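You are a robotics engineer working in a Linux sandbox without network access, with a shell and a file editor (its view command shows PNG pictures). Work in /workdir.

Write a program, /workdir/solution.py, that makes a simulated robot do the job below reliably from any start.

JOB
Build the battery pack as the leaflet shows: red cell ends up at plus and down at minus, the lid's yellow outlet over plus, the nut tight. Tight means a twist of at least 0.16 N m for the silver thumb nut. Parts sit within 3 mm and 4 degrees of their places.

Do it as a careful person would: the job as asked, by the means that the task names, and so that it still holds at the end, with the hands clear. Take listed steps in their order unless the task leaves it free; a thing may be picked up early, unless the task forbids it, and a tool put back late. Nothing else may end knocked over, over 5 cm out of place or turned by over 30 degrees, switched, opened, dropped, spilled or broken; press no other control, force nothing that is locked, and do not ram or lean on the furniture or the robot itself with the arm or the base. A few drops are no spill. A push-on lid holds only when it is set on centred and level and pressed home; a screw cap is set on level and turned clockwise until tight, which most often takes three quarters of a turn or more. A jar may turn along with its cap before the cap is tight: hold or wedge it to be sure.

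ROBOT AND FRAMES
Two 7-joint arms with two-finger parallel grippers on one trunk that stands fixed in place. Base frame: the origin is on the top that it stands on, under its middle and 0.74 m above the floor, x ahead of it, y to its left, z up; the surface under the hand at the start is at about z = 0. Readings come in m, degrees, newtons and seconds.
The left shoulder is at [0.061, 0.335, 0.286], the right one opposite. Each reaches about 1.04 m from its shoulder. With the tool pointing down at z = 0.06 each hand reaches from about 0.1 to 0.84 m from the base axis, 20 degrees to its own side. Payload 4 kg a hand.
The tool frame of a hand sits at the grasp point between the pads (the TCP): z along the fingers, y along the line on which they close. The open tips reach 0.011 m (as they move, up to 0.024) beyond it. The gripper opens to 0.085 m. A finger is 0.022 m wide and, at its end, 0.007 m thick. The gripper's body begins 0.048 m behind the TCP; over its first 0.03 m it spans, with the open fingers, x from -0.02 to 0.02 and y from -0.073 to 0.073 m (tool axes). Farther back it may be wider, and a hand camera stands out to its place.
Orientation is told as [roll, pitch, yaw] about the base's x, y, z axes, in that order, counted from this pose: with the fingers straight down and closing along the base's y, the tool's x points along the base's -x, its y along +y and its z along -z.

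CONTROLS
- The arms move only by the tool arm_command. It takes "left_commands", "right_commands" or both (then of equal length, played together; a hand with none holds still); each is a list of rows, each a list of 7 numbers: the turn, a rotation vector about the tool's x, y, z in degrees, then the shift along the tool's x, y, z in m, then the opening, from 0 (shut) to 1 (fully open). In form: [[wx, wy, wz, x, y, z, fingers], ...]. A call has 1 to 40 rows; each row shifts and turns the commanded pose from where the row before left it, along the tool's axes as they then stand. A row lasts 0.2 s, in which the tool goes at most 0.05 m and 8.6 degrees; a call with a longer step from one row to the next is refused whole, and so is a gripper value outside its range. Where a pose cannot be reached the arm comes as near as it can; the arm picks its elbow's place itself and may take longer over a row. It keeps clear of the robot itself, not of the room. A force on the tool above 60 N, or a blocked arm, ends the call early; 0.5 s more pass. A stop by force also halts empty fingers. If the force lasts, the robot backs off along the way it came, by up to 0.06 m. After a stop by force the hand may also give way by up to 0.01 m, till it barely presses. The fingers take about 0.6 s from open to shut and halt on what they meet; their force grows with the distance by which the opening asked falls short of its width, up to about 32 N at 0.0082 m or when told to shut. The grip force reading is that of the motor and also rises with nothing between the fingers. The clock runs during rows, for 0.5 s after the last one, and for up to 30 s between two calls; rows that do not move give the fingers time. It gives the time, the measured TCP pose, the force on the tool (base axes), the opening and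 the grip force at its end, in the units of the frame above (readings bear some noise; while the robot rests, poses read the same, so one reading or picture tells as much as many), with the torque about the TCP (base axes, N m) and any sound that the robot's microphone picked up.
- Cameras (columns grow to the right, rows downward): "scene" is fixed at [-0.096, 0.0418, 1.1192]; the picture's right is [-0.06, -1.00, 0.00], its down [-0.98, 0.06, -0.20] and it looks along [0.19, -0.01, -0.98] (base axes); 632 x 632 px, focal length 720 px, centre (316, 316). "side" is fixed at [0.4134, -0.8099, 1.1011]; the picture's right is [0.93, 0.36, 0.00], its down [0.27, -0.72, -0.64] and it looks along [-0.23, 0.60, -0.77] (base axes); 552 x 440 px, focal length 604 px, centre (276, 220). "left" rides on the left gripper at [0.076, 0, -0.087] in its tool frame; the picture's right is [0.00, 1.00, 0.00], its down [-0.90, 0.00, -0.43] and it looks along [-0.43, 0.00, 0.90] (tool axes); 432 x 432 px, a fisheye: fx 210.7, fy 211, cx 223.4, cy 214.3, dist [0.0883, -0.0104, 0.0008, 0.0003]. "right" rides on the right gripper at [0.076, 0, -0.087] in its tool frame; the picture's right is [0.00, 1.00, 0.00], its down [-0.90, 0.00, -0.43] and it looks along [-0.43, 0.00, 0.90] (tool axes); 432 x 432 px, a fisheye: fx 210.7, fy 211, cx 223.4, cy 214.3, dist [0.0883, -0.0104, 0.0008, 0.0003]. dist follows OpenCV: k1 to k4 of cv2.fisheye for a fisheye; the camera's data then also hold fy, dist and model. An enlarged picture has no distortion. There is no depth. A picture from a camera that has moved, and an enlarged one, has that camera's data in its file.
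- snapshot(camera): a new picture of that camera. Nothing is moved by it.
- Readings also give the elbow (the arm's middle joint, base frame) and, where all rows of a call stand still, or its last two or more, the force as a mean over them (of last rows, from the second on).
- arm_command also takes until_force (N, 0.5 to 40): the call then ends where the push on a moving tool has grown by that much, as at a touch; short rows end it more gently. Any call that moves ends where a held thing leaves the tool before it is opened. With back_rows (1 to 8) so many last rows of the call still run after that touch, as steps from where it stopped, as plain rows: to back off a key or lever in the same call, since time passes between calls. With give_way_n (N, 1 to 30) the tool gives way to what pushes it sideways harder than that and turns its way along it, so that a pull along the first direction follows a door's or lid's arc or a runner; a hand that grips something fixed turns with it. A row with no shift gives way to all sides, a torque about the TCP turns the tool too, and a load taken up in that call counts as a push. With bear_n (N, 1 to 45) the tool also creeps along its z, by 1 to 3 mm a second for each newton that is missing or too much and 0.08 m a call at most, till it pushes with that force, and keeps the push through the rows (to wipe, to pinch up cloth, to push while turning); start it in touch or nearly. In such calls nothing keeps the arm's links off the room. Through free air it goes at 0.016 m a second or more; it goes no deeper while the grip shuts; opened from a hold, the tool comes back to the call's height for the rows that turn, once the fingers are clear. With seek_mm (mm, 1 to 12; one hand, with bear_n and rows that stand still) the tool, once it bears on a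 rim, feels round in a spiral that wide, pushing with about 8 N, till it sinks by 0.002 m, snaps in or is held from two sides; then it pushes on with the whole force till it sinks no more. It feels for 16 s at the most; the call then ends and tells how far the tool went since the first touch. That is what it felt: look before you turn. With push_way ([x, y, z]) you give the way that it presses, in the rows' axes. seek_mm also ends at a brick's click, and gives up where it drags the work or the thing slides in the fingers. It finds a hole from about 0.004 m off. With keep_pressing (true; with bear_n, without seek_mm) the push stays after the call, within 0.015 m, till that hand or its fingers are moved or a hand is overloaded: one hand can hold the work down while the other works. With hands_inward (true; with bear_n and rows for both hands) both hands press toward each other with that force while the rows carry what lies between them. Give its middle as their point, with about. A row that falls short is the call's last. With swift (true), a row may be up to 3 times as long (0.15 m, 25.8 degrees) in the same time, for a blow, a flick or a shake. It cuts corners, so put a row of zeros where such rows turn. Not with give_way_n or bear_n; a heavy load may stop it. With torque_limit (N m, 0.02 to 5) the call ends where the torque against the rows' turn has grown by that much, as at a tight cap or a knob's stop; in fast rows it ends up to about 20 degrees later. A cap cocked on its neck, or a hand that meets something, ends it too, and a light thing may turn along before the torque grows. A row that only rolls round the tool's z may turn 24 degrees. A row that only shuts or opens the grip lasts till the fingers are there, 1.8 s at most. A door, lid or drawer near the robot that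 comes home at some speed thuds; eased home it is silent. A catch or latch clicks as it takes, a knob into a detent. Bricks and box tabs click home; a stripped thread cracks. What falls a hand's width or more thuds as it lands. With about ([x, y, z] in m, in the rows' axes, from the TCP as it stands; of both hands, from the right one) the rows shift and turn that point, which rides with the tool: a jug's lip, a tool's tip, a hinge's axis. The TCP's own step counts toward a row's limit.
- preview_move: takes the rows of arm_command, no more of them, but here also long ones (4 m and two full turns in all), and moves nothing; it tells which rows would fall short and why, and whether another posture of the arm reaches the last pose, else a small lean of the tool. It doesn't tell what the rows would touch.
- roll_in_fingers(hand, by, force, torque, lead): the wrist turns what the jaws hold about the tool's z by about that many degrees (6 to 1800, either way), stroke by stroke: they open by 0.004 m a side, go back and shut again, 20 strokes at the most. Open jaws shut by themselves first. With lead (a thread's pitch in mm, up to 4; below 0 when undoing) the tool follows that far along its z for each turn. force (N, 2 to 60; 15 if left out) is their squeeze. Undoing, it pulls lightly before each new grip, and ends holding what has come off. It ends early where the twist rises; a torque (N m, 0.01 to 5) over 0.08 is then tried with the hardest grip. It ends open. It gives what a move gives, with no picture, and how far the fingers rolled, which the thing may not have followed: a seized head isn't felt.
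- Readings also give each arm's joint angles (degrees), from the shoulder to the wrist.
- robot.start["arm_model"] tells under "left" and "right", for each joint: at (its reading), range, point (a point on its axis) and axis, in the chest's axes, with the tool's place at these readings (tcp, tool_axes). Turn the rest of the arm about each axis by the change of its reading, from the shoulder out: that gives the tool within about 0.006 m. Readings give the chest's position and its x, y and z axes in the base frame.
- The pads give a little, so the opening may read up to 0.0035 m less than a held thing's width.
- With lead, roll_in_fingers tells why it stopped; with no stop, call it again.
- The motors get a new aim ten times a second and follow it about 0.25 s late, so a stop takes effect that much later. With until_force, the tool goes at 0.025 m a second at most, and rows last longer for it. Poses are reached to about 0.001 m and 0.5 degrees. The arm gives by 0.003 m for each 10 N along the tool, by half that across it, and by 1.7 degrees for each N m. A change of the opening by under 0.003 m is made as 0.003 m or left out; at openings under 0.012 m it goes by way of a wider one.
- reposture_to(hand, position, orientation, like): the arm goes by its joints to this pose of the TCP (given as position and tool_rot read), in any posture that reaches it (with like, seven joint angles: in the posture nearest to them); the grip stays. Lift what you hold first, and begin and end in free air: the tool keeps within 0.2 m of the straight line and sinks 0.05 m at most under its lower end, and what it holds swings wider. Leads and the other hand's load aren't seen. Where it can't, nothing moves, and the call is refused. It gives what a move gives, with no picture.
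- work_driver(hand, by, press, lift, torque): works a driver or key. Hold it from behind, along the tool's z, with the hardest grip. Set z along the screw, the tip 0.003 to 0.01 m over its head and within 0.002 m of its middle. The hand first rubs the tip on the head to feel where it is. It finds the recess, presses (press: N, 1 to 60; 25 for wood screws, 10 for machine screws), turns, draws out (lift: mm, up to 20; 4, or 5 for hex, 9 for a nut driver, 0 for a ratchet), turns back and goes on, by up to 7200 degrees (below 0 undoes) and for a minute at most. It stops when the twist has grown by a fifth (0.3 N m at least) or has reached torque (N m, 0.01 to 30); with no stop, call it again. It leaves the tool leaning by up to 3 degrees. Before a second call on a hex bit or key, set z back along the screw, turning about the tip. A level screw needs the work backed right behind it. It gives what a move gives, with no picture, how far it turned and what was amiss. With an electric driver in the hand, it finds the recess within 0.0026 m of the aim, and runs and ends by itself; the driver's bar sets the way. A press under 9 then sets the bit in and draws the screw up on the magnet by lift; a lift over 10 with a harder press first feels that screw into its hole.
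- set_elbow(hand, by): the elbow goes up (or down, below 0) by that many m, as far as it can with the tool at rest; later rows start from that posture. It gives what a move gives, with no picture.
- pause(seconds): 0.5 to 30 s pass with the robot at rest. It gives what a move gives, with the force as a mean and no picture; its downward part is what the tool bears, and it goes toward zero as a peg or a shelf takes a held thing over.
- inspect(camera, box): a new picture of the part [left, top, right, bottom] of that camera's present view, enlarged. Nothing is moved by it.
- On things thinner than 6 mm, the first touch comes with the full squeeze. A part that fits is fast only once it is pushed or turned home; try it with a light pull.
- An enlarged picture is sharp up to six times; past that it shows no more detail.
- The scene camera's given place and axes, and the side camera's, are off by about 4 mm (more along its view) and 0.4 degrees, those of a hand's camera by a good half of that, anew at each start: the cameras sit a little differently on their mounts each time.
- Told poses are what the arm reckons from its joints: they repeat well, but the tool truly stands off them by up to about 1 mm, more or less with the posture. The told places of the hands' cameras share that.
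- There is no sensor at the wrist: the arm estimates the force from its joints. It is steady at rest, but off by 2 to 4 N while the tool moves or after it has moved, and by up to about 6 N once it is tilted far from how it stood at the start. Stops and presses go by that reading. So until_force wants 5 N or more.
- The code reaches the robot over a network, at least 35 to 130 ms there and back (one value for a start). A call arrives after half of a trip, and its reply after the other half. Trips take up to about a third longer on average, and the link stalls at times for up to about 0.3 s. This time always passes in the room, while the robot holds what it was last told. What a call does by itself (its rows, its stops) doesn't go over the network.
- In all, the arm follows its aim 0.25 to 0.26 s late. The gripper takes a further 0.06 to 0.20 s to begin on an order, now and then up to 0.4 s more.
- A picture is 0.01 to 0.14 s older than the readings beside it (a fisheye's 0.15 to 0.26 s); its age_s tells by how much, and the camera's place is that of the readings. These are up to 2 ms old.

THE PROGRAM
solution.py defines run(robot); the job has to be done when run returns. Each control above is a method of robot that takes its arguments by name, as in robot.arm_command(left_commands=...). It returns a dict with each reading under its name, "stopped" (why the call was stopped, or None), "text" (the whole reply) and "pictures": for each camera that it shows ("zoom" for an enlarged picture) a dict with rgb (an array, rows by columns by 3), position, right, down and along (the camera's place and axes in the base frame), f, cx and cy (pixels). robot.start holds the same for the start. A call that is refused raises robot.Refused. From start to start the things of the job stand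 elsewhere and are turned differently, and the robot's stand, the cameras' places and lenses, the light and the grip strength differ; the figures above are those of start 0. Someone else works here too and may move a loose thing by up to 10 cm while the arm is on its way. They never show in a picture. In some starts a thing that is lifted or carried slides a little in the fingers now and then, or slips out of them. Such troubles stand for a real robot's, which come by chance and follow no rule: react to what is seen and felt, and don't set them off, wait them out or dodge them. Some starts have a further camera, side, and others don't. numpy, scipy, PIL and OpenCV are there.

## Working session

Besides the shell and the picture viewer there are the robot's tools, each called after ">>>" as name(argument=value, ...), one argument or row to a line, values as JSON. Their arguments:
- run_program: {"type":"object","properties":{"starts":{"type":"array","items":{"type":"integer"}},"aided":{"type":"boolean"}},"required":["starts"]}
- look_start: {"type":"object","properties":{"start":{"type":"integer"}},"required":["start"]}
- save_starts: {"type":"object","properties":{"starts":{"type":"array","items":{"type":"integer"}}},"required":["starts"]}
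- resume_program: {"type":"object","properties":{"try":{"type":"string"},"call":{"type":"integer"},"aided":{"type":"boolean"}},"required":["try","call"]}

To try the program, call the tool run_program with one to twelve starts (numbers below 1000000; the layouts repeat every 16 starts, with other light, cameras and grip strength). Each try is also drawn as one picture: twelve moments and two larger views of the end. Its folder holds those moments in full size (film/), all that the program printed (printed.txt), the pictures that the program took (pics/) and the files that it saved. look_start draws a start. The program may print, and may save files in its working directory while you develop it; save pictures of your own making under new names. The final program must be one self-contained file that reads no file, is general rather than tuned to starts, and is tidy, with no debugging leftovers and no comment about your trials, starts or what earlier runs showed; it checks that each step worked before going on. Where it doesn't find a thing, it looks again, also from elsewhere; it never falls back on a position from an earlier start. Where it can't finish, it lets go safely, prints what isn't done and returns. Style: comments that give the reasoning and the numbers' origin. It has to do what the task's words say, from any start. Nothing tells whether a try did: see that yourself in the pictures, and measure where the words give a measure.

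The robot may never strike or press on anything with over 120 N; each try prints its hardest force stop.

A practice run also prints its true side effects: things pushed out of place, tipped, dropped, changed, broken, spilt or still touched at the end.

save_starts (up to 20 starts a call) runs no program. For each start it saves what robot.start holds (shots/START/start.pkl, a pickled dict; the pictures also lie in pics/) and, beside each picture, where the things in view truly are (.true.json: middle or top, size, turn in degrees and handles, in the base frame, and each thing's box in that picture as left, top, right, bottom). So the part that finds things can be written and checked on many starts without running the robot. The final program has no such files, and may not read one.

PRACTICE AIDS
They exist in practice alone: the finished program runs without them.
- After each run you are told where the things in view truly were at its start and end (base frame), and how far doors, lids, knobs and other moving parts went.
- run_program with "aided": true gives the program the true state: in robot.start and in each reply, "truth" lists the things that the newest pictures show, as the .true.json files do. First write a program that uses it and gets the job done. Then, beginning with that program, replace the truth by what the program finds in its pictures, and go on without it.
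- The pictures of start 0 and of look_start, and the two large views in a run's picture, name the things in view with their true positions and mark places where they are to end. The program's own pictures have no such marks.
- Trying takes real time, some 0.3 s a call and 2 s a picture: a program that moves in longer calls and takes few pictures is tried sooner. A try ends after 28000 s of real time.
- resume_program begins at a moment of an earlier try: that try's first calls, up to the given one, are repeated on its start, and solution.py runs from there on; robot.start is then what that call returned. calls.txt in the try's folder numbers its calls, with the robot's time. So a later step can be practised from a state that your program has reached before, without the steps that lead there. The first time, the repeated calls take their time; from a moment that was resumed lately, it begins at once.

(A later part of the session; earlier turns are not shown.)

```bash
cd /workdir && cat dev/src/40_bench.py dev/src/50_plan.py
```

```text
# --------------------------------------------------------------------- bench

PARTS = (CELL, SPACER, LID, NUT)
THREAD = 0.006   # the nut is set on this far above its seat
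PITCH = 0.001    # of the 6 mm post's thread
WALL = 0.4       # the table ends at a wall 0.42 m behind the shell

# Where each part ends, in the shell's frame, whose x points to the outer plus.
SPACER_SEAT, NUT_SEAT = Thing(SPACER, pose(0.0275 * Z)), Thing(NUT, pose(0.0625 * Z))
SEATS = [Thing(CELL, pose([x, 0, 0.009], resting(Z if k % 2 == 0 else -Z)), floor=SHELL_TOP)
         for k, x in enumerate(HOLES)] + [SPACER_SEAT, Thing(LID, pose(0.045 * Z)), NUT_SEAT]

# The robot's own foot, the plate on it, its pole, and the arms' bases with the room that the robot leaves round them.
ROBOT_SOLIDS = [(np.eye(4), (-0.052, -0.052, 0), (0.052, 0.052, 0.09), True),
                (np.eye(4), (-0.09, -0.02, 0.085), (0.08, 0.02, 0.106), False),
                (np.eye(4), (-0.03, -0.03, 0), (0.03, 0.03, 0.6), True),
                *((pose([0.06, y, 0]), (-0.06, -0.06, 0), (0.06, 0.06, 0.35), True) for y in (0.33, -0.33))]


def seated_at(seat, shell):
    return Thing(seat.model, shell.pose @ seat.pose, floor=seat.floor)


class Bench:
    """What is believed to be where."""

    def __init__(self):
        self.shell, self.rack, self.leaflets = None, None, []
        self.loose = []     # parts that are not yet in the pack, with their matches as weights
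        self.filled = []    # seats
        self.mirages = []   # matches that a closer look did not bear out
        self.baulked = []   # grips on the way to which the hand met something
        self.stalls = self.vain_searches = 0   # tries and fruitless searches since a seat was last filled
        self.random = np.random.default_rng(0)

    def whim(self):
        """A chance cost that grows while nothing comes of the tries, so that they differ."""
        return 3 * max(0, self.stalls - 2) * self.random.random()

    def breadth(self):
        """How far to either side of the shell a part is sought; one that has fallen may have rolled on."""
        return 0.5 + 0.2 * self.vain_searches

    def misgiving(self, tool):
        """A cost for each time that much the same grip, within 4 cm and 25 degrees, was baulked."""
        return 16 * sum(apart(tool, other) < 0.04 and abs((tool * other)[:3, :3].sum(0)).min() > 0.9
                        for other in self.baulked)

    def due(self):
        """The kind of part that goes in next, in the leaflet's order."""
        return next((model for model in PARTS if self.open_seats(model)), None)

    def open_seats(self, model):
        return [seat for seat in SEATS if seat.model is model and seat not in self.filled]

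    def candidates(self, model):
        """As many of the best matches as there are parts missing."""
        things = sorted((thing for thing in self.loose if thing.model is model), key=lambda t: -t.match)
        return things[:len(self.open_seats(model))]

    def is_complete(self):
        return bool(self.rack and self.leaflets) and all(
            len(self.candidates(model)) == len(self.open_seats(model)) for model in PARTS)

    def room(self, without=None):
        things = [self.rack, *self.leaflets, *itertools.chain(*map(self.candidates, PARTS))]
        solids = list(ROBOT_SOLIDS)
        if self.shell:
            things += [self.shell] + [seated_at(seat, self.shell) for seat in self.filled]
            foot = pose(-SHELL_TOP * Z) @ self.shell.pose
            solids += [(foot, (-0.078, -0.026, 0), (0.078, 0.026, SHELL_FOOT), False),   # the plate
                       (foot, (-0.061, -0.019, 0), (0.061, 0.019, 0.012), False),        # its rim
                       (foot, (-0.005, -0.005, 0), (0.005, 0.005, POST_TOP), True)]
        # Leaflets stand in the strip before the wall, 0.27 m high. Only the work's own is sure to be seen.
        x, y, _ = self.shell.place if self.shell else 0.25 * X
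        known = 0.38 * any(abs(leaflet.place[1] - y) < 0.3 for leaflet in self.leaflets)
        solids += [(pose([x, y, 0]), (0.25, side * known, 0), (1, side * 2, 0.27), False) for side in (-1, 1)]
        solids.append((pose([x, y, 0]), (WALL, -2, 0), (1, 2, 2), False))
        return Room(solids + [solid(thing) for thing in things if thing and thing is not without])

    def supports(self):
        """What a part may lie on or stand in: (thing, height of its top, depth of its holes)."""
        supports = [(self.shell, SHELL_TOP, 0.026)] + [(self.rack, RACK_TOP, 0.024)] * bool(self.rack)
        if len(self.filled) >= 4:
            top = 0.086 if len(self.filled) >= 6 else 0.078
            supports[0] = (self.shell, top, 0)
        return supports

    def is_plausible(self, thing, view):
        """Whether a match is in the work area and is no drawing, nor a glint on another thing."""
        x, y = thing.place[:2] - self.shell.place[:2]
        if abs(y) > self.breadth() or abs(x) > 0.4 or Room(ROBOT_SOLIDS).distance(thing.place[None])[0] < 0:
            return False
        if thing.model is not self.due() and inside(self.shell, thing.place):   # it cannot have fallen there yet
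            return False
        seated = [seated_at(seat, self.shell) for seat in self.filled]
        if any(other.model is thing.model and clash(thing, other) for other in seated):
            return False
        covers = list(self.leaflets)
        if thing.model is NUT:
            covers += [other for other in self.loose + seated if other.model is CELL]
        sight = thing.place + np.outer(np.arange(0, 0.4, 0.005), unit(view.eye - thing.place))
        return not covers or Room([solid(cover) for cover in covers]).distance(sight).min() > 0.004

    def note_leaflets(self, view):
        found = [thing for thing in detect_leaflets(view, self.shell) if thing.match > LEAFLET.least]
        self.leaflets = distinct(self.leaflets + found)

    def note(self, view, close=False):
        """Takes in and returns the parts that the view shows; what it should show and doesn't loses weight."""
        seen = []
        racks = detect(view, RACK, expected=[self.rack.place] if self.rack else [], most=0 if close else 8)
        for rack in racks[:1]:
            whole = view.shows(carried(rack.pose, corners(RACK.low, RACK.high))).mean() > 0.8
            if rack.match > RACK.least and whole and self.is_plausible(rack, view):
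                self.rack = rack
        for model in PARTS:
            if not self.open_seats(model):
                continue
            known = [thing for thing in self.loose if thing.model is model and view.shows(thing.place)[0]]
            found = detect(view, model, self.supports(), [thing.place for thing in known], most=5 if close else 10)
            for thing in found:
                if not close and any(mirage.model is model and clash(thing, mirage) for mirage in self.mirages):
                    thing.match /= 2
            found = [thing for thing in found if thing.match > model.least and self.is_plausible(thing, view)]
            for thing in known:
                thing.match *= 0.25 if close and view.shows(spine(thing)).all() else 0.75
            self.loose = [thing for thing in self.loose if thing.match > 0.25 and not any(
                thing.model is model and clash(thing, new) for new in found)] + found
            seen += found
        return seen

    def forget(self, thing):
        self.loose = [other for other in self.loose if other is not thing]


# ------------------------------------------------------------------ planning
# A plan is one grip and the place to which it takes the part. The hand may
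# lean about the line on which it closes, so one plan can turn a part by a
# quarter turn: gripped leaning one way, set down leaning the other.

LEANS = (0, 6, -6, 12, -12, 18, -18, 25, -25, 35, -35, 45, -45, 55, -55, 65, -65)
SIDE_GAP = 0.006   # between pad and part before the grip


@dataclasses.dataclass(eq=False)
class Plan:
    arm: Arm
    part: Thing
    grip: np.ndarray      # the tool's pose in the part's frame
    width: float
    up: np.ndarray        # the part's direction that is to point up
    moves_left: int       # after this one; 0 if this one seats the part
    seat: Thing = None
    place: np.ndarray = None   # where the part's origin is to go
    across: float = 0.0        # the bearing of the tool's y there
    cost: float = 0.0

    @property
    def tool(self):
        return self.part.pose @ self.grip

    @property
    def opening(self):
        outlet = 0.008 * abs(self.grip[2, 1]) * (self.part.model is LID)   # a finger may have to pass it
        return min(self.width + 2 * (SIDE_GAP + outlet), FULL_OPENING)

    @property
    def load(self):
        return Thing(self.part.model, inv(self.grip))

    def release(self, load):
        """The tool's pose that brings the load, as it sits in the fingers, to its place."""
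        rotation = resting(load.pose[:3, :3] @ self.up)
        rotation = turn(Z, self.across - bearing(rotation[:, 1])) @ rotation
        return pose(self.place - rotation @ load.place, rotation)


def seat_ups(seat):
    return [Z, -Z] if seat.model is SPACER else [seat.up]


def turns_needed(model, up, seats):
    """Quarter turns from resting with `up` up to the way that a seat takes it."""
    best = max(up @ wanted for seat in seats for wanted in seat_ups(seat))
    # A bar is too long to be gripped by its ends, so from its side it goes by way of its end.
    on_side = not model.is_round and abs(up[1]) > 0.7
    return 0 if best > 0.85 else 2 if best < -0.5 or on_side else 1


def rest_height(model, up):
    if model.is_round and abs(up[2]) < 0.5:
        return model.high[0]
    return -(corners(model.low, model.high) @ up).min()


def holds(part):
    """Ways to pinch the part: (cost, closing direction, width, point between the pads)."""
    model, size = part.model, part.model.high - part.model.low
    if model.is_round:
        level = unit(np.cross(Z, part.up + 1e-6 * X))
        points = [(0, 0.0)]
        if model is CELL and abs(part.up[2]) > 0.7:   # near its top, so that the fingers stay out of its hole
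            points = [(0, 0.016 * np.sign(part.up[2]))]
        elif model is CELL:
            points += [(1, 0.018), (1, -0.018)]
        ways = [(cost, axis, size[0], z * Z) for cost, z in points
                for axis in turn(Z, np.arange(0.0, 180, 15)) @ level]
        ways.append((2, Z, size[2], (model.low + model.high) / 2))
    else:
        ways = [(40 * abs(x), Y, size[1], x * X) for x in (0, 0.02, -0.02, 0.04, -0.04)]
        ways += [(40 * abs(x), Z, -2 * model.low[2], x * X) for x in (0, 0.02, -0.02)]
    return [(cost + 8 * abs(axis @ part.up), axis, *rest) for cost, axis, *rest in ways if abs(axis @ part.up) < 0.45]


def shallower(grip, width, up, height):
    """The grip slid up along its pads till the fingertips clear a surface `height` under the part's origin."""
    tips = [(x, y, tip_length(width)) for x in (-PAD_HALF, PAD_HALF) for y in (-width / 2 - 0.013, width / 2 + 0.013)]
    way = up - grip[:3, 1] * (grip[:3, 1] @ up)
    return shifted(grip, max(0, 0.002 - height - (carried(grip, tips) @ up).min()) * way / (way @ up))


def grips(part, seats):
    """All grips that get the part on, or at least elsewhere: (cost, grip, width, up, moves left)."""
    model = part.model
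    turns = turns_needed(model, part.up, seats)
    underside = min(part.place[2], -(model.edges[:, :3] @ part.up).min()) if part.floor < 0 else 1.0
    for cost, axis, width, point in holds(part):
        if not model.is_round:
            ups = [up for up in (*np.eye(3), *-np.eye(3)) if abs(up @ axis) < 0.1]
        elif axis is Z:
            ups = [unit(part.up * [1, 1, 0])]
        else:
            ups = [Z, -Z, np.cross(axis, Z), np.cross(Z, axis)]
        ups = [(up, turns_needed(model, up, seats)) for up in ups]
        ups = [(up, left) for up, left in ups if left < turns or (left == turns and up @ part.up > 0.7)]
        down = unit(axis * (part.up @ axis) - part.up)
        for lean, z in zip(LEANS, turn(axis, np.array(LEANS, float)) @ down):
            for (up, left), y in itertools.product(ups, (axis, -axis)):
                end_lean = angle(z, -up)
                if end_lean > 66:
                    continue
                # The tips pass 12 mm beyond the point, or as far as the table lets them.
                grip = pose(point + (0.012 - tip_length(width)) * z, np.c_[np.cross(y, z), y, z])
                grip = shallower(shallower(grip, width, part.up, underside), width, up, rest_height(model, up))
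                x, _, depth = carried(inv(grip), point)
                hold = min(PAD_HALF - abs(x), tip_length(width) - depth)
                if hold < -0.002:
                    continue
                price = cost + (lean ** 2 + end_lean ** 2) / 900 + (abs(lean) + end_lean) / 20
                price += 800 * max(0, 0.003 - hold)
                yield price + 30 * (left + 1), grip, width, up, left + 1
                # A spacer that is held off its middle would rock on the post's collar.
                if left > 0 or (model is SPACER and point.any()):
                    continue
                if model is not NUT and end_lean < 26:
                    yield price, grip, width, up, 0
                elif end_lean < 1:
                    # The wrist turns the nut, so it must be held straight, and
                    # high enough for the tips to stay off the lid.
                    yield price, shallower(grip, width, up, rest_height(model, up) - 0.003), width, up, 0


def cramped(clearance):
    """A cost for passing close to other things; infinite where there is no room."""
    return np.inf if clearance < 0 else 4 * max(0, 1 - clearance / 0.012) ** 2


def pose_cost(arm, tool, room, opening):
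    """The cost of going down to this pose; infinite if the hand cannot."""
    above = shifted(tool, 0.11 * Z)
    cost = arm.strain(tool) + arm.strain(above) / 4 + cramped(lowest(tool, BODY_SKIN) - 0.005)
    if cost < np.inf and abs(arm.posture(tool) - arm.posture(above)).max() > 90:   # the wrist would flip on the way
        return np.inf
    for lift in (0, 0.025, 0.05):
        if cost < np.inf:
            cost += cramped(room.clearance(shifted(tool, lift * Z), hand_skin(round(opening, 3)))) / (1 + 80 * lift)
    return cost


def aimed_at(point, distance, arm, yaw):
    """Poses of the hand that point at the point from above, at any yaw, upright or leaning any way."""
    axes = turn(Z, bearing(point - arm.shoulder) + np.arange(0, 360, 45)) @ Y
    leans = [np.zeros(3)] + [degrees * axis for degrees in (15, 30, 45) for axis in axes]
    return [tool_pose(point, yaw + spin, lean) @ pose(-distance * Z) for spin in range(0, 360, 30) for lean in leans]


def free_spots(arm, bench, room, model):
    """Points on the bare table, in easy reach and well away from everything, the best first."""
    x, y, _ = bench.shell.place
    spots = np.array([(a, b, 0.0) for a in np.arange(x - 0.16, x + 0.2, 0.02)
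                      for b in np.arange(y - 0.36, y + 0.37, 0.02)])
    space = np.minimum(room.distance(spots + 0.003 * Z), room.distance(spots + 0.09 * Z))
    radii = {other: norm((spots - other.shoulder)[:, :2], axis=1) for other in arm.rig.arms}
    radius, nearest = radii[arm], np.minimum(*radii.values())
    cost = 60 * np.maximum(0, 0.11 - space) + 3 * norm(spots - bench.shell.place, axis=1) + 8 * abs(radius - 0.45)
    cost += 30 * np.maximum(0, 0.2 - spots[:, 0])   # close to the robot a leaning hand finds no room
    cost += [bench.whim() for _ in spots]
    chosen = []
    for i in np.argsort(cost):
        if (space[i] > model.high[0] + 0.03 and nearest[i] > 0.28 and radius[i] < 0.7 and spots[i, 0] > 0.08
                and all(norm(spots[i] - spot) > 0.05 for _, spot in chosen)):
            chosen.append((cost[i], spots[i]))
    return chosen[:8]


def endings(plan, load, bench, room, spots, most):
    """The plan with the best few places to which it can take the load, each with the cost of that ending."""
    arm, model = plan.arm, load.model
    if plan.moves_left:
        spots = sorted(((cost + 6 * norm(spot - plan.part.place), spot) for cost, spot in spots), key=lambda s: s[0])
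        places = [(cost, None, spot + rest_height(model, plan.up) * Z, across)
                  for cost, spot in spots for across in range(0, 360, 30)]
    else:
        # The fingers only find room on either side of the row.
        row = bearing(arm.shell.pose[:3, 0])
        places = [(0, seat, carried(arm.shell.pose, seat.place) + THREAD * (model is NUT) * Z, row + side)
                  for seat in bench.open_seats(model) if any(up @ plan.up > 0.9 for up in seat_ups(seat))
                  for side in (range(0, 360, 30) if model is NUT else (90, -90))]
    found = []
    for cost, seat, place, across in places:
        if len(found) == most and cost > found[-1].cost:
            break
        ending = dataclasses.replace(plan, seat=seat, place=place, across=across)
        tool = ending.release(load)
        if seat and model is LID and (tool @ load.pose)[:3, 0] @ arm.shell.pose[:3, 0] < 0:
            continue
        if seat and model is CELL:   # shut pads that catch a neighbour would lift the pack; better take a move more
            cost += np.interp(room.clearance(tool, hand_skin(round(plan.width, 3))), (-0.0005, 0, 0.0015), (45, 20, 0))
        if seat and model is NUT:   # leave the wrist room to turn clockwise
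            cost += abs(arm.twist(tool) - 70) / 15
        ending.cost = cost + pose_cost(arm, tool, room, plan.opening)
        if ending.cost < np.inf:
            found = sorted(found + [ending], key=lambda other: other.cost)[:most]
    return found


def plans(part, arms, bench):
    """Plans for the part, the best first. `arms` gives a cost for each arm that may be used.

    Only the plan at the head of the queue is checked for room and given its
    ending; it then queues again with its full cost.
    """
    room, itself = bench.room(without=part), Room([solid(part)])
    spots = {arm: free_spots(arm, bench, room, part.model) for arm in arms}
    tickets, queue, tried = itertools.count(), [], 0
    for cost, *details in grips(part, bench.open_seats(part.model)):
        options = [(price, Plan(arm, part, *details)) for arm, price in arms.items()]
        queue += [(cost + price + bench.whim(), next(tickets), plan)
                  for price, plan in options if plan.moves_left or plan.arm.shell]
    heapq.heapify(queue)
    while queue and tried < 400:
        cost, _, plan = heapq.heappop(queue)
        if plan.place is not None:
            yield dataclasses.replace(plan, cost=cost)
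            continue
        cost += pose_cost(plan.arm, plan.tool, room, plan.opening) + bench.misgiving(plan.tool)
        if cost == np.inf or itself.distance(carried(plan.tool, BODY_SKIN[:, :3])).min() < 0.004:
            continue
        tried += plan.moves_left > 0
        for ending in endings(plan, plan.load, bench, room, spots[plan.arm], 2):
            heapq.heappush(queue, (cost + ending.cost, next(tickets), ending))


def outlook(plan, load, arms, bench):
    """The cost of an ending on the table together with that of the best plan from there on."""
    part = Thing(load.model, plan.release(load) @ load.pose)
    sequel = next(plans(part, dict.fromkeys(arms, 0), bench), None)
    return plan.cost + (sequel.cost if sequel else 1000)


def is_feasible(plan, bench):
    """Whether there is a way to the grip and on to its ending, and the robot agrees with both poses."""
    arm, room = plan.arm, bench.room(without=plan.part)
    hand = hand_skin(round(plan.opening, 3))
    outline = np.vstack([hand, load_skin(plan.load)])
    goals = plan.tool, plan.release(plan.load)
    start, end = (arm.hover(goal, room, outline) for goal in goals)
    return (all(arm.fits(tool, room, hand) for tool in (*goals, start))
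            and arm.way_to(arm.hover(plan.tool, room, hand), room, hand)
            and arm.route(Stop(start, arm.posture(start)), end, room, outline)
            and all(map(arm.can_reach, goals)))


def drags(part, arm, bench):
    """Strokes of the shut fingers, on the part's top, that draw it 5 cm into the open: (cost, arm, start, shift)."""
    room = bench.room(without=part)
    body = carried(part.pose, skin((part.model.low, part.model.high), 0.01, 0)[:, :3])

    def confinement(shift):
        gaps = [room.distance(body + share * shift).min() for share in (0, 0.3, 0.6, 1)]
        radius = norm((part.place + shift - arm.shoulder)[:2])
        return 100 * (min(gaps) < gaps[0] - 0.002) - 200 * min(gaps[-1], 0.05) + 30 * abs(radius - 0.45) + bench.whim()

    shifts = sorted(((confinement(shift), shift) for shift in 0.05 * around(12)), key=lambda pair: pair[0])[:3]
    for start in aimed_at(part.place + 0.006 * Z, tip_length(0), arm, 0):
        cost = pose_cost(arm, start, room, 0) + angle(start[:3, 2], -Z) / 10
        for price, shift in shifts if cost < np.inf else []:
            yield cost + price + pose_cost(arm, shifted(start, shift), room, 0), arm, start, shift
```

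```bash
cd /workdir && sed -n 1,270p dev/src/60_job.py
```

```text
# ----------------------------------------------------------------------- job

PROOF = 0.2         # N m; a quarter more than the 0.16 that count as tight
MOST_STEPS = 60     # a smooth run takes 10
MOST_SEARCHES = 3   # of the whole table in vain, each from other sides
MOST_KNOCKS = 3     # of an arm against something that it does not know of
HALF_TURN = pose(rotation=turn(Z, 180))


def extent(model):
    """Half the side of a picture that shows all of the model."""
    return 0.012 + (model.high - model.low).max() / 2


def snuggest(view, guesses, doubt, axes=np.eye(3)):
    """The best of the fits that start from these guesses."""
    fits = [fit(guess, [view], doubt, axes, reach=0.002)[0] for guess in guesses]
    return max(fits, key=lambda thing: snugness(view, thing))


def refined(view, part):
    """The resting part's pose to a fraction of a millimetre."""
    play = 0.7 * (part.floor > 0)   # a cell can lean a little in its hole
    guesses = [part]
    if part.model is LID and part.up[2] < -0.9:   # with its outlet underneath, only its slope tells its ends apart
        guesses.append(dataclasses.replace(part, pose=nudged(part.pose, np.r_[0, 0, 0, 0, 0, 180])))
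    level = snuggest(view, guesses, (0.003, 0.003, 0.0002, play, play, 5))
    if part.floor > 0:
        return level
    # It may be propped on something; a freer fit is always a little snugger, so it has to be far better.
    guesses = [search(view, part, np.array([0.004, 0.004, 0, 12, 12, 12]) * scale, grounded=True) for scale in (1, 2.5)]
    propped = snuggest(view, guesses, (0.002, 0.002, 0.002, 3, 3, 3))
    return propped if snugness(view, propped) > 1.7 * snugness(view, level) else level


def as_resting(views, part):
    """The way of resting on the part's support that agrees best with views from different sides."""
    model, pixel = part.model, views[0].project(part.place)[0]
    support = part.place[2] - min(model.rests, key=lambda rest: abs(rest[0][2] - part.up[2]))[1]
    trials = [search(views[0], Thing(model, pose(views[0].at_height(pixel, support + height), resting(up))),
                     (0.004, 0.004, 0, 0, 0, 180 * (abs(up[2]) < 1))) for up, height in model.rests]
    return max(trials, key=lambda trial: min(view.match(trial) for view in views))


def as_held(view, load, tool):
    """The load as it now sits in the fingers; it can slide along the pads and pivot between them."""
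    axes, model = tool[:3, :3], load.model
    before = Thing(model, tool @ load.pose)
    kept, _ = fit(before, [view], (0.001, 0.0005, 0.0002, 0.3, 0.3, 0.3), axes, reach=0.002)
    guesses = [before] + [search(view, before, (slide, 0, slide, 0, 2000 * slide, 0), axes)
                          for slide in (0.0015, 0.003, 0.005, 0.008, 0.012)]
    slid = [fit(guess, [view], (0.004, 0.0005, 0.004, 0.4, 6, 0.4), axes)[0] for guess in guesses]
    # One picture tells depth and tilt less well than they were known on the
    # table, so these are kept unless a change fits plainly better.
    held = max([kept, *slid], key=lambda thing: snugness(view, thing) * (1.2 if thing is kept else 1))
    if view.match(held) < 0.5 * model.least:
        return None
    if model.is_round:   # it keeps its roll, which the fit has lost
        held.pose = pose(held.place, swing(before.pose[:3, 2], held.pose[:3, 2]) @ before.pose[:3, :3])
    return Thing(model, inv(tool) @ held.pose)


def height_over_seat(view, seat, shell):
    """How far the part's higher end stands above its seat, or None if none is there the right way round."""
    expected, axes = seated_at(seat, shell), shell.pose[:3, :3]
    if seat.model is SPACER:   # the cells stand 11 mm out of it
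        rim = (CELL_RADIUS + 0.001) * around(16)
        for x in HOLES:
            view.hide(carried(shell.pose, np.vstack([rim + [x, 0, z] for z in (0.033, 0.044)])))
    play = 0 if seat.model.is_round else 1   # a bar can rock and turn a little on the post
    guesses = expected, search(view, expected, (0.0003, 0.0003, 0.003, 0, 2 * play, play), axes)
    found = snuggest(view, guesses, (0.0003, 0.0003, 0.002, 1, 1 + play, 1), axes)
    if view.match(found) < 0.45 * seat.model.least or apart(found.pose, expected.pose) > 0.002:
        return None
    return (spine(found) - spine(expected))[:, 2].max() if play else found.place[2] - expected.place[2]


def plus_lead(view, shell):
    """By how much the red plus signs agree better with this pose of the shell than with it turned round."""
    side = carried(inv(shell), view.eye)[1]
    if abs(side) < 0.04:   # the signs are on the long faces
        return 0
    marks = np.array([(x + dx, np.sign(side) * BAR_HALF_WIDTH, z)
                      for x in HOLES[::2] for dx in (-0.002, 0, 0.002) for z in (-0.008, -0.010, -0.012)])
    return view.colour("red", carried(shell, marks)) - view.colour("red", carried(shell, marks * [-1, 1, 1]))


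class Job:
    def __init__(self, robot):
        self.rig, self.bench = Rig(robot), Bench()
        self.arm = None        # the one at work
        self.is_tight = False

    # Getting about.

    def workers(self):
        """The arms that can reach round the shell, the nearest first."""
        if not self.bench.shell:
            return self.rig.arms
        reach = {arm: norm(arm.shoulder - self.bench.shell.place) for arm in self.rig.arms}
        return sorted((arm for arm in reach if reach[arm] <= max(0.68, min(reach.values()))), key=reach.get)

    def calibrated(self):
        return [arm for arm in self.rig.arms if arm.shell]

    def park(self, arm, shunned):
        """Takes the hand up and to the side that is away from the shunned point."""
        away = 45 * np.sign(arm.shoulder[1] - shunned[1])
        goal = tool_pose(arm.shoulder + turn(Z, away) @ [0.33, 0, 0.07], away + 180)
        if apart(arm.aim, goal) > 0.01:
            arm.travel(goal, self.bench.room())

    def park_both(self):
        """Clears the cameras' view of the work."""
        for arm in self.rig.arms * 2:   # one may have to wait for the other
            self.park(arm, self.bench.shell.place if self.bench.shell else np.zeros(3))

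    def use(self, arm):
        for other in self.rig.arms:
            if other is not arm:
                self.park(other, arm.shoulder)
        self.arm = arm

    def go_over(self, goal):
        room = self.bench.room()
        if not self.arm.travel(self.arm.hover(goal, room, self.arm.outline()), room):
            raise Setback(f"the {self.arm.side} arm found no way to its goal")

    # Looking.

    def look_down(self, point, distance, half, yaw):
        """A view by the empty hand from above the point, as near the given yaw as is easy."""
        arm, room = self.arm, self.bench.room()
        if arm.opening < FULL_OPENING:
            arm.rise(room)
            arm.set_fingers(FULL_OPENING)

        def cost(tool):
            return (arm.strain(tool) + abs(wrapped(yaw_of(tool) - yaw)) / 30
                    + angle(tool[:3, 2], -Z) / 5 + 30 * tool[2, 3])

        tools = (arm.hover(tool, room, arm.outline()) for tool in sorted(aimed_at(point, distance, arm, yaw), key=cost))
        tools = itertools.islice((tool for tool in tools if arm.fits(tool, room, arm.outline())), 48)
        for tool in sorted(tools, key=cost)[:12]:
            if arm.travel(tool, room):
                return arm.camera.look(point, half)
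        return None

    def views(self):
        """Views of the work area, ever more thorough: by the fixed cameras, then by hand from two sides."""
        shell, latest = self.bench.shell, (self.arm or self.rig.arms[0]).aim[:3, 3]
        if not shell:
            yield from (camera.look_wide() for camera in self.rig.cameras)
        self.park_both()
        middle, span = (shell.place * [1, 1, 0], self.bench.breadth() - 0.2) if shell else (0.28 * X, 0.7)
        for camera in self.rig.cameras:
            for dy in (-0.19, 0.19, -0.55, 0.55)[:2 if span < 0.4 else 4]:
                yield camera.look(middle + [0.03, dy, 0], 0.27)
        spots = [middle + [dx, dy, 0] for dx in (-0.11, 0.11) for dy in np.arange(-span, span + 0.1, 0.2)]
        spins = np.array([0, 100]) - 70 * self.bench.vain_searches
        for spin, spot in itertools.product(spins, sorted(spots, key=lambda p: norm(p - latest))):
            self.use(min(self.workers(), key=lambda arm: abs(norm((spot - arm.shoulder)[:2]) - 0.4)))
            yield self.look_down(spot, 0.3, 0.18, bearing(spot - self.arm.shoulder) + 180 + spin)

    def survey(self, is_enough):
        for view in filter(None, self.views()):
            self.bench.note(view)
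            if is_enough():
                return

    def lost(self, model):
        self.bench.vain_searches += 1
        return Setback(f"the {model.name} is nowhere to be seen")

    def find_shell(self):
        for view in filter(None, self.views()):
            found = detect(view, SHELL)
            if found and found[0].match > SHELL.least:
                self.bench.shell = shell = found[0]
                break
        else:
            raise self.lost(SHELL)
        self.park_both()
        for camera in self.rig.cameras:
            view = camera.look(shell.place, 0.12)
            for found in detect(view, SHELL)[:1] if view else []:
                if found.match > SHELL.least:
                    camera.gains = view.balance(found)
            if not self.bench.leaflets:
                self.bench.note_leaflets(camera.look_wide())
        self.survey(self.bench.is_complete)

    def calibrate(self, arm):
        """Measures the shell from all sides, and with it the camera's mount, and reads the signs.

        Opposite views cancel the mount's sideways error; two heights tell its
        tilt from its shift.
        """
        self.use(arm)
        shell, views, guides = self.bench.shell, [], []
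        row = bearing(shell.pose[:3, 0])
        for quarter in sorted(range(4), key=lambda k: arm.twist(tool_pose(shell.place, row + 90 * k))):
            view = self.look_down(shell.place, 0.09 if quarter % 2 else 0.17, 0.08, row + 90 * quarter)
            for found in detect(view, SHELL, expected=[shell.place], most=2)[:1] if view else []:
                if found.match > SHELL.least:
                    views.append(view)
                    guides.append(found.pose if found.pose[:3, 0] @ shell.pose[:3, 0] > 0 else found.pose @ HALF_TURN)
        lead = sum(plus_lead(view, guide) for view, guide in zip(views, guides))
        if len(views) < 3 or abs(lead) < 0.15:
            raise Setback(f"the {arm.side} camera did not show the shell and its signs clearly")
        shell, mount = fit(Thing(SHELL, guides[0]), views, (0.01, 0.01, 0, 0, 0, 3),
                           mount_doubt=(0.002, 0.002, 0.002, 0.3, 0.3, 0.3), guides=guides)
        arm.camera.mount, arm.camera.gains = mount, views[0].balance(Thing(SHELL, guides[0]))
        arm.shell = self.bench.shell = Thing(SHELL, shell.pose if lead > 0 else shell.pose @ HALF_TURN)

    def look_closely(self, part, yaw):
        """The part as the hand sees it from close by; it is followed if it has been moved."""
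        bench, model, has_looked = self.bench, part.model, False
        for distance, half, spin in ((0.1, 0.085, 0), (0.2, 0.16, 0), (0.1, 0.085, 90), (0.1, 0.085, -90)):
            view = self.look_down(part.place, distance, half, yaw + spin)
            if view is None:
                continue
            has_looked, seen = True, [thing for thing in bench.note(view, close=True) if thing.model is model]
            if seen:
                nearest = min(seen, key=lambda thing: apart(thing.pose, part.pose) - 0.1 * thing.match)
                if half < 0.1 and apart(nearest.pose, part.pose) < 0.03:
                    if model is NUT:   # from one side it looks much the same upside down or leaning
                        other = self.look_down(nearest.place, distance, half, yaw_of(self.arm.aim) + 150)
                        nearest.pose = as_resting([view, other or view], nearest).pose
                    nearest.pose = refined(view, nearest).pose
                    return nearest
                part = nearest
        if not has_looked:   # the last look before the grip will have to do
            return part
        bench.forget(part)
        bench.mirages.append(part)
        raise Setback(f"no {model.name} is where one seemed to be")

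    def heights(self, seats):
        """How high the parts that show at these seats stand over them."""
        self.use(self.arm if self.arm.shell else self.calibrated()[0])
        arm = self.arm
        middle = carried(arm.shell.pose, np.mean([seat.place for seat in seats], axis=0))
        view = self.look_down(middle, 0.05, 0.075, yaw_of(arm.aim))
        if view is None:
            raise Setback("the pack could not be looked at")
        heights = {seat: height_over_seat(view, seat, arm.shell) for seat in seats}
        return {seat: height for seat, height in heights.items() if height is not None}

    def review(self, seats):
        """Looks at the pack, notes which of these seats are filled, and returns how high their parts stand."""
        heights = self.heights(seats)
        if heights.get(SPACER_SEAT, 0) > 0.002:   # askew by 2.5 degrees or more
            self.level_spacer()
            heights = self.heights(seats)
        heights = {seat: height for seat, height in heights.items()   # the post's tip is 8 mm over the lid
                   if -0.003 < height < 0.003 + 0.008 * (seat is NUT_SEAT)}
        if any(seat not in self.bench.filled for seat in heights):
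            self.bench.stalls = self.bench.vain_searches = 0
        self.bench.filled = [seat for seat in self.bench.filled if seat not in seats] + list(heights)
        return heights

    # Handling.

    def choose(self, model):
        """A plan for the next part of this kind, made from a close look by the arm that carries it out."""
        bench = self.bench
        if not bench.candidates(model):
            self.survey(lambda: bench.candidates(model))
        # An arm that is too far off to measure the shell only fetches what the other cannot take at all.
```

```bash
cd /workdir && sed -n 270,530p dev/src/60_job.py
```

```text
        # An arm that is too far off to measure the shell only fetches what the other cannot take at all.
        prices = {arm: 2 * (arm is not self.arm) + 100 * (not arm.shell) + bench.whim() for arm in self.rig.arms}
        options = [(part, next(plans(part, prices, bench), None)) for part in bench.candidates(model)]
        # A part in the shell blocks a seat, and one that stands free is the most easily upset.
        options.sort(key=lambda pair: (not inside(bench.shell, pair[0].place),
                                       pair[1].moves_left if pair[1] else np.inf, pair[0].floor))
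        for part, rough in options:
            untried = dict(prices)
            arm = rough.arm if rough else min(prices, key=lambda a: norm(a.shoulder - part.place))
            while arm:
                self.use(arm)
                part = self.look_closely(part, yaw_of(rough.tool if rough else arm.aim))
                if model is NUT and part.up[2] > -0.9 and apart(part.pose, bench.shell.pose) < 0.012:
                    raise Setback("the nut is on the post already")   # if it is fast, it would lift the pack
                for plan in itertools.islice(plans(part, {arm: untried.pop(arm)}, bench), 30):
                    if is_feasible(plan, bench):
                        return plan
                rough = next(plans(part, untried, bench), None)
                arm = rough and rough.arm
            if part.floor < 0:
                self.drag(part)
                raise Setback(f"the {model.name} could not be taken where it lay")
        raise Setback(f"no {model.name} can be taken") if options else self.lost(model)

    def drag(self, part):
        """Draws a part that is hemmed in, or too near a shoulder, into the open."""
        options = [option for arm in self.rig.arms for option in drags(part, arm, self.bench) if option[0] < 100]
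        if not options:
            return
        _, arm, start, shift = min(options, key=lambda option: option[0])
        self.use(arm)
        arm.set_fingers(0)
        self.go_over(start)
        if arm.lower(shifted(start, -0.004 * Z)):
            arm.press(straight(arm.aim, shifted(arm.aim, shift), 0.005))
            part.pose = shifted(part.pose, shift)

    def descend(self, plan, height):
        """Lowers the open hand to this height over its grip."""
        arm, goal = plan.arm, shifted(plan.tool, height * Z)
        if arm.lower(goal) and arm.tool[2, 3] > goal[2, 3] + 0.003:
            self.bench.baulked.append(plan.tool)
            raise Setback(f"the hand met something at the {plan.part.model.name}")

    def pick(self, plan):
        arm, part, name = plan.arm, plan.part, plan.part.model.name
        arm.set_fingers(plan.opening)
        self.go_over(plan.tool)
        self.bench.forget(part)   # from here on it is either taken or has to be sought anew
        # A last look from just above tells whether it still lies there.
        self.descend(plan, 0.03)
        arm.move([arm.aim])
        view = arm.camera.look(part.place, extent(part.model))
        if view:
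            seen = search(view, part, (0.002, 0.002, 0, 0, 0, 2))
            if seen.match < 0.6 * part.model.least or apart(seen.pose, part.pose) > 0.004:
                raise Setback(f"the {name} is no longer where it was")
        self.descend(plan, 0)
        if not arm.grip(plan.width):
            raise Setback(f"the fingers did not close on the {name}")
        # The pads square and centre the part; only its place along them depends on where the hand stopped.
        arm.load = plan.load
        arm.load.place[::2] = carried(inv(arm.tool), part.place)[::2]
        arm.rise(self.bench.room())

    def measure_load(self, goal):
        """Measures the load on the way to the goal, where bare table lies behind it in the picture."""
        arm, room = self.arm, self.bench.room()
        above = arm.hover(goal, room, arm.outline())
        eye, points = carried(above, arm.camera.frame[:3, 3]), spine(Thing(arm.load.model, above @ arm.load.pose))
        behind = eye + (points - eye) * np.minimum((eye[2] - 0.02) / np.maximum(eye[2] - points[:, 2:], 0.01), 3)
        offsets = [radius * way for radius in (0.05, 0.08) for way in around(8)]
        offsets.sort(key=lambda offset: arm.strain(shifted(above, offset)) + 30 * norm(offset)
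                     - 200 * min(room.distance(behind + offset).min(), 0.03))
        for offset in offsets[:4]:
            if arm.travel(arm.hover(shifted(above, offset), room, arm.outline()), room):
                view = arm.camera.look(carried(arm.tool, arm.load.place), extent(arm.load.model))
                load = view and as_held(view, arm.load, arm.tool)
                if load:
                    arm.load = load
                    return True
        return False

    def adapted(self, plan, may_seat):
        """The plan with the best ending for the load as it now sits in the fingers."""
        arm, bench = plan.arm, self.bench
        room, load = bench.room(), arm.load
        spots = free_spots(arm, bench, room, load.model)
        options = [plan] * (may_seat and not plan.moves_left)
        options += [dataclasses.replace(plan, up=up, moves_left=1) for up in (plan.up, plan.part.up)]
        for option in options:
            found = endings(option, load, bench, room, spots, 12)
            if option.moves_left:
                found.sort(key=lambda ending: outlook(ending, load, self.calibrated(), bench))
            for ending in found:
                if arm.way_to(arm.hover(ending.release(load), room, arm.outline()), room, arm.outline()):
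                    return ending
        raise Setback(f"there is no place to put the {load.model.name}")

    def set_in(self, plan):
        """Lowers the load to its place; tells whether it went far enough down to be let go."""
        arm, goal = plan.arm, plan.release(plan.arm.load)
        self.go_over(goal)
        arm.lower(shifted(goal, -0.008 * Z))
        if plan.seat and arm.tool[2, 3] > goal[2, 3] + 0.003:   # on a rim: feel for the hole
            arm.press([arm.aim] * 2, seek_mm=3)
        height = arm.tool[2, 3] - goal[2, 3]
        if plan.seat is NUT_SEAT:   # upside down it finds no thread and sinks further
            return -0.005 < height < 0.003
        # A part that is nearly in may have slid in the fingers, and one that sticks would lift the pack.
        return height < 0.008

    def level_spacer(self):
        """Pushes each end of the spacer down to its height, with the fingertips astride the outer cell."""
        arm, width = self.arm, 2 * CELL_RADIUS + 0.003
        row = bearing(arm.shell.pose[:3, 0])
        arm.set_fingers(width)
        for x in (HOLES[0], HOLES[-1]):
            # The tips' edges are rounded, so they go 1 mm lower than the spacer's top.
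            place = carried(arm.shell.pose, SPACER_SEAT.place + [x, 0, SPACER.high[2] + tip_length(width) - 0.001])
            tool = min((tool_pose(place, row + side) for side in (0, 180)), key=arm.strain)
            self.go_over(tool)
            arm.lower(tool)

    def move_part(self, model):
        """Takes one part to its seat, or to a free spot from which it can be taken better."""
        plan = self.choose(model)
        self.pick(plan)
        arm, bench = plan.arm, self.bench
        for attempt in range(5):
            measured = self.measure_load(plan.release(arm.load))
            plan = self.adapted(plan, may_seat=measured and attempt < 3)
            if self.set_in(plan):
                break
            arm.rise(bench.room())
        else:
            raise Setback(f"the {model.name} would not go down")
        if plan.seat is NUT_SEAT:
            self.start_thread()
        part = Thing(model, arm.tool @ arm.load.pose)
        arm.set_fingers(plan.opening)
        if not plan.seat:
            bench.loose.append(part)
        elif not self.review([plan.seat]):
            raise Setback(f"the {model.name} is not in its seat")

    # The nut.

    def start_thread(self):
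        """Turns the held nut clockwise about the post, by enough for it to stay on.

        The push keeps it on the thread, and is too light to make it slide in weak pads.
        """
        post, aim = pose(self.arm.shell.place), self.arm.aim
        self.arm.press([post @ pose(rotation=turn(Z, -a)) @ inv(post) @ aim for a in range(8, 160, 8)], force=6)

    def turn_nut(self, height, degrees, torque):
        """Rolls the nut, which stands so high over its seat; tells whether the twist rose to the torque."""
        arm, width = self.arm, 2 * NUT.high[0]
        # The tips reach 6 mm below the disc's middle, which leaves 4.5 mm to the lid.
        place = carried(arm.shell.pose, NUT_SEAT.place) + (height + tip_length(width) - 0.006) * Z
        arm.set_fingers(width + 2 * SIDE_GAP)
        if norm(arm.aim[:3, 3] - place) < 0.008:
            arm.move(straight(arm.aim, tool_pose(place, yaw_of(arm.aim))))
        else:
            grip = tool_pose(place, bearing(place - arm.shoulder) + 180 + 60)
            self.go_over(grip)
            if arm.lower(grip):
                raise Setback("the hand met something at the nut")
        stopped = self.rig.call("roll_in_fingers", hand=arm.side, by=degrees, force=60, torque=torque,
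                                lead=np.copysign(1000 * PITCH, degrees))
        arm.aim = arm.tool
        return stopped is not None and "twist" in stopped

    def nut_height(self):
        height = self.review([NUT_SEAT]).get(NUT_SEAT)
        if height is None:
            raise Setback("the nut is not on the post")
        return max(height, 0)

    def tighten(self):
        """Runs the nut down, in two goes or more, and pulls it tight."""
        before = self.nut_height()
        is_stiff = self.turn_nut(before, 1260, PROOF)
        height = self.nut_height()
        if not is_stiff:
            if height > before - PITCH:
                raise Setback("the nut does not go down")
        elif height > 0.002:   # it may be cross-threaded: back to the thread's start
            self.turn_nut(height, -360 * max(1, (THREAD - height) / PITCH), 1)
            raise Setback("the nut stopped short of the lid")
        else:
            # The wrist feels the twist somewhat early, so it is asked for about twice what is
            # needed. Weak pads slip before that; the proof shows that the nut bears enough.
            for torque in (0.3, 0.3, 0.3):
                self.turn_nut(0, 60, torque)
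            if not self.turn_nut(0, 60, PROOF):
                raise Setback("the nut does not bear the twist")
            self.is_tight = self.nut_height() < 0.002

    # The whole.

    def let_go(self):
        """Opens the hand, after lowering what it holds onto whatever is below, and lifts it clear."""
        arm = self.arm
        if arm is None:
            return
        if arm.load:
            arm.lower(shifted(arm.aim, -(lowest(arm.aim, arm.outline()) + 0.003) * Z))
        if arm.ordered == 0:
            arm.set_fingers(max(arm.opening, arm.reading("grip_width")) + 2 * SIDE_GAP)
        arm.rise(self.bench.room())

    def take_stock(self):
        """After a setback a part may have fallen anywhere, also into its seat."""
        if self.calibrated():
            self.review(self.bench.open_seats(self.bench.due()) or [NUT_SEAT])
            self.survey(self.bench.is_complete)

    def step(self):
        if self.bench.shell is None:
            return self.find_shell()
        # Both arms have to measure the shell while its holes still show.
        for arm in self.workers()[::-1]:
            if not arm.shell and not self.bench.filled:
                return self.calibrate(arm)
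        self.bench.stalls += 1
        return self.move_part(self.bench.due()) if self.bench.due() else self.tighten()

    def is_hopeless(self):
        knocks = sum(len(arm.dead_ends) for arm in self.rig.arms)
        return self.bench.vain_searches >= MOST_SEARCHES or knocks >= MOST_KNOCKS

    def undone(self):
        missing = [f"{len(self.bench.open_seats(model))} x {model.name} not in place"
                   for model in PARTS if self.bench.open_seats(model)]
        return missing + ["the nut not tightened"] * (not self.is_tight)


def attempt(robot, action):
    """Tells whether the action went through."""
    try:
        action()
    except (Setback, robot.Refused) as setback:
        print(f"Setback: {setback}")
        return False
    return True


def run(robot):
    job = Job(robot)
    for _ in range(MOST_STEPS):
        if not attempt(robot, job.step):
            attempt(robot, job.let_go)
            attempt(robot, job.take_stock)
        if job.is_tight or job.is_hopeless():
            break
    attempt(robot, job.let_go)
    attempt(robot, job.park_both)
    print("Not done: " + "; ".join(job.undone()) if job.undone() else "The pack is built and the nut is tight.")
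```

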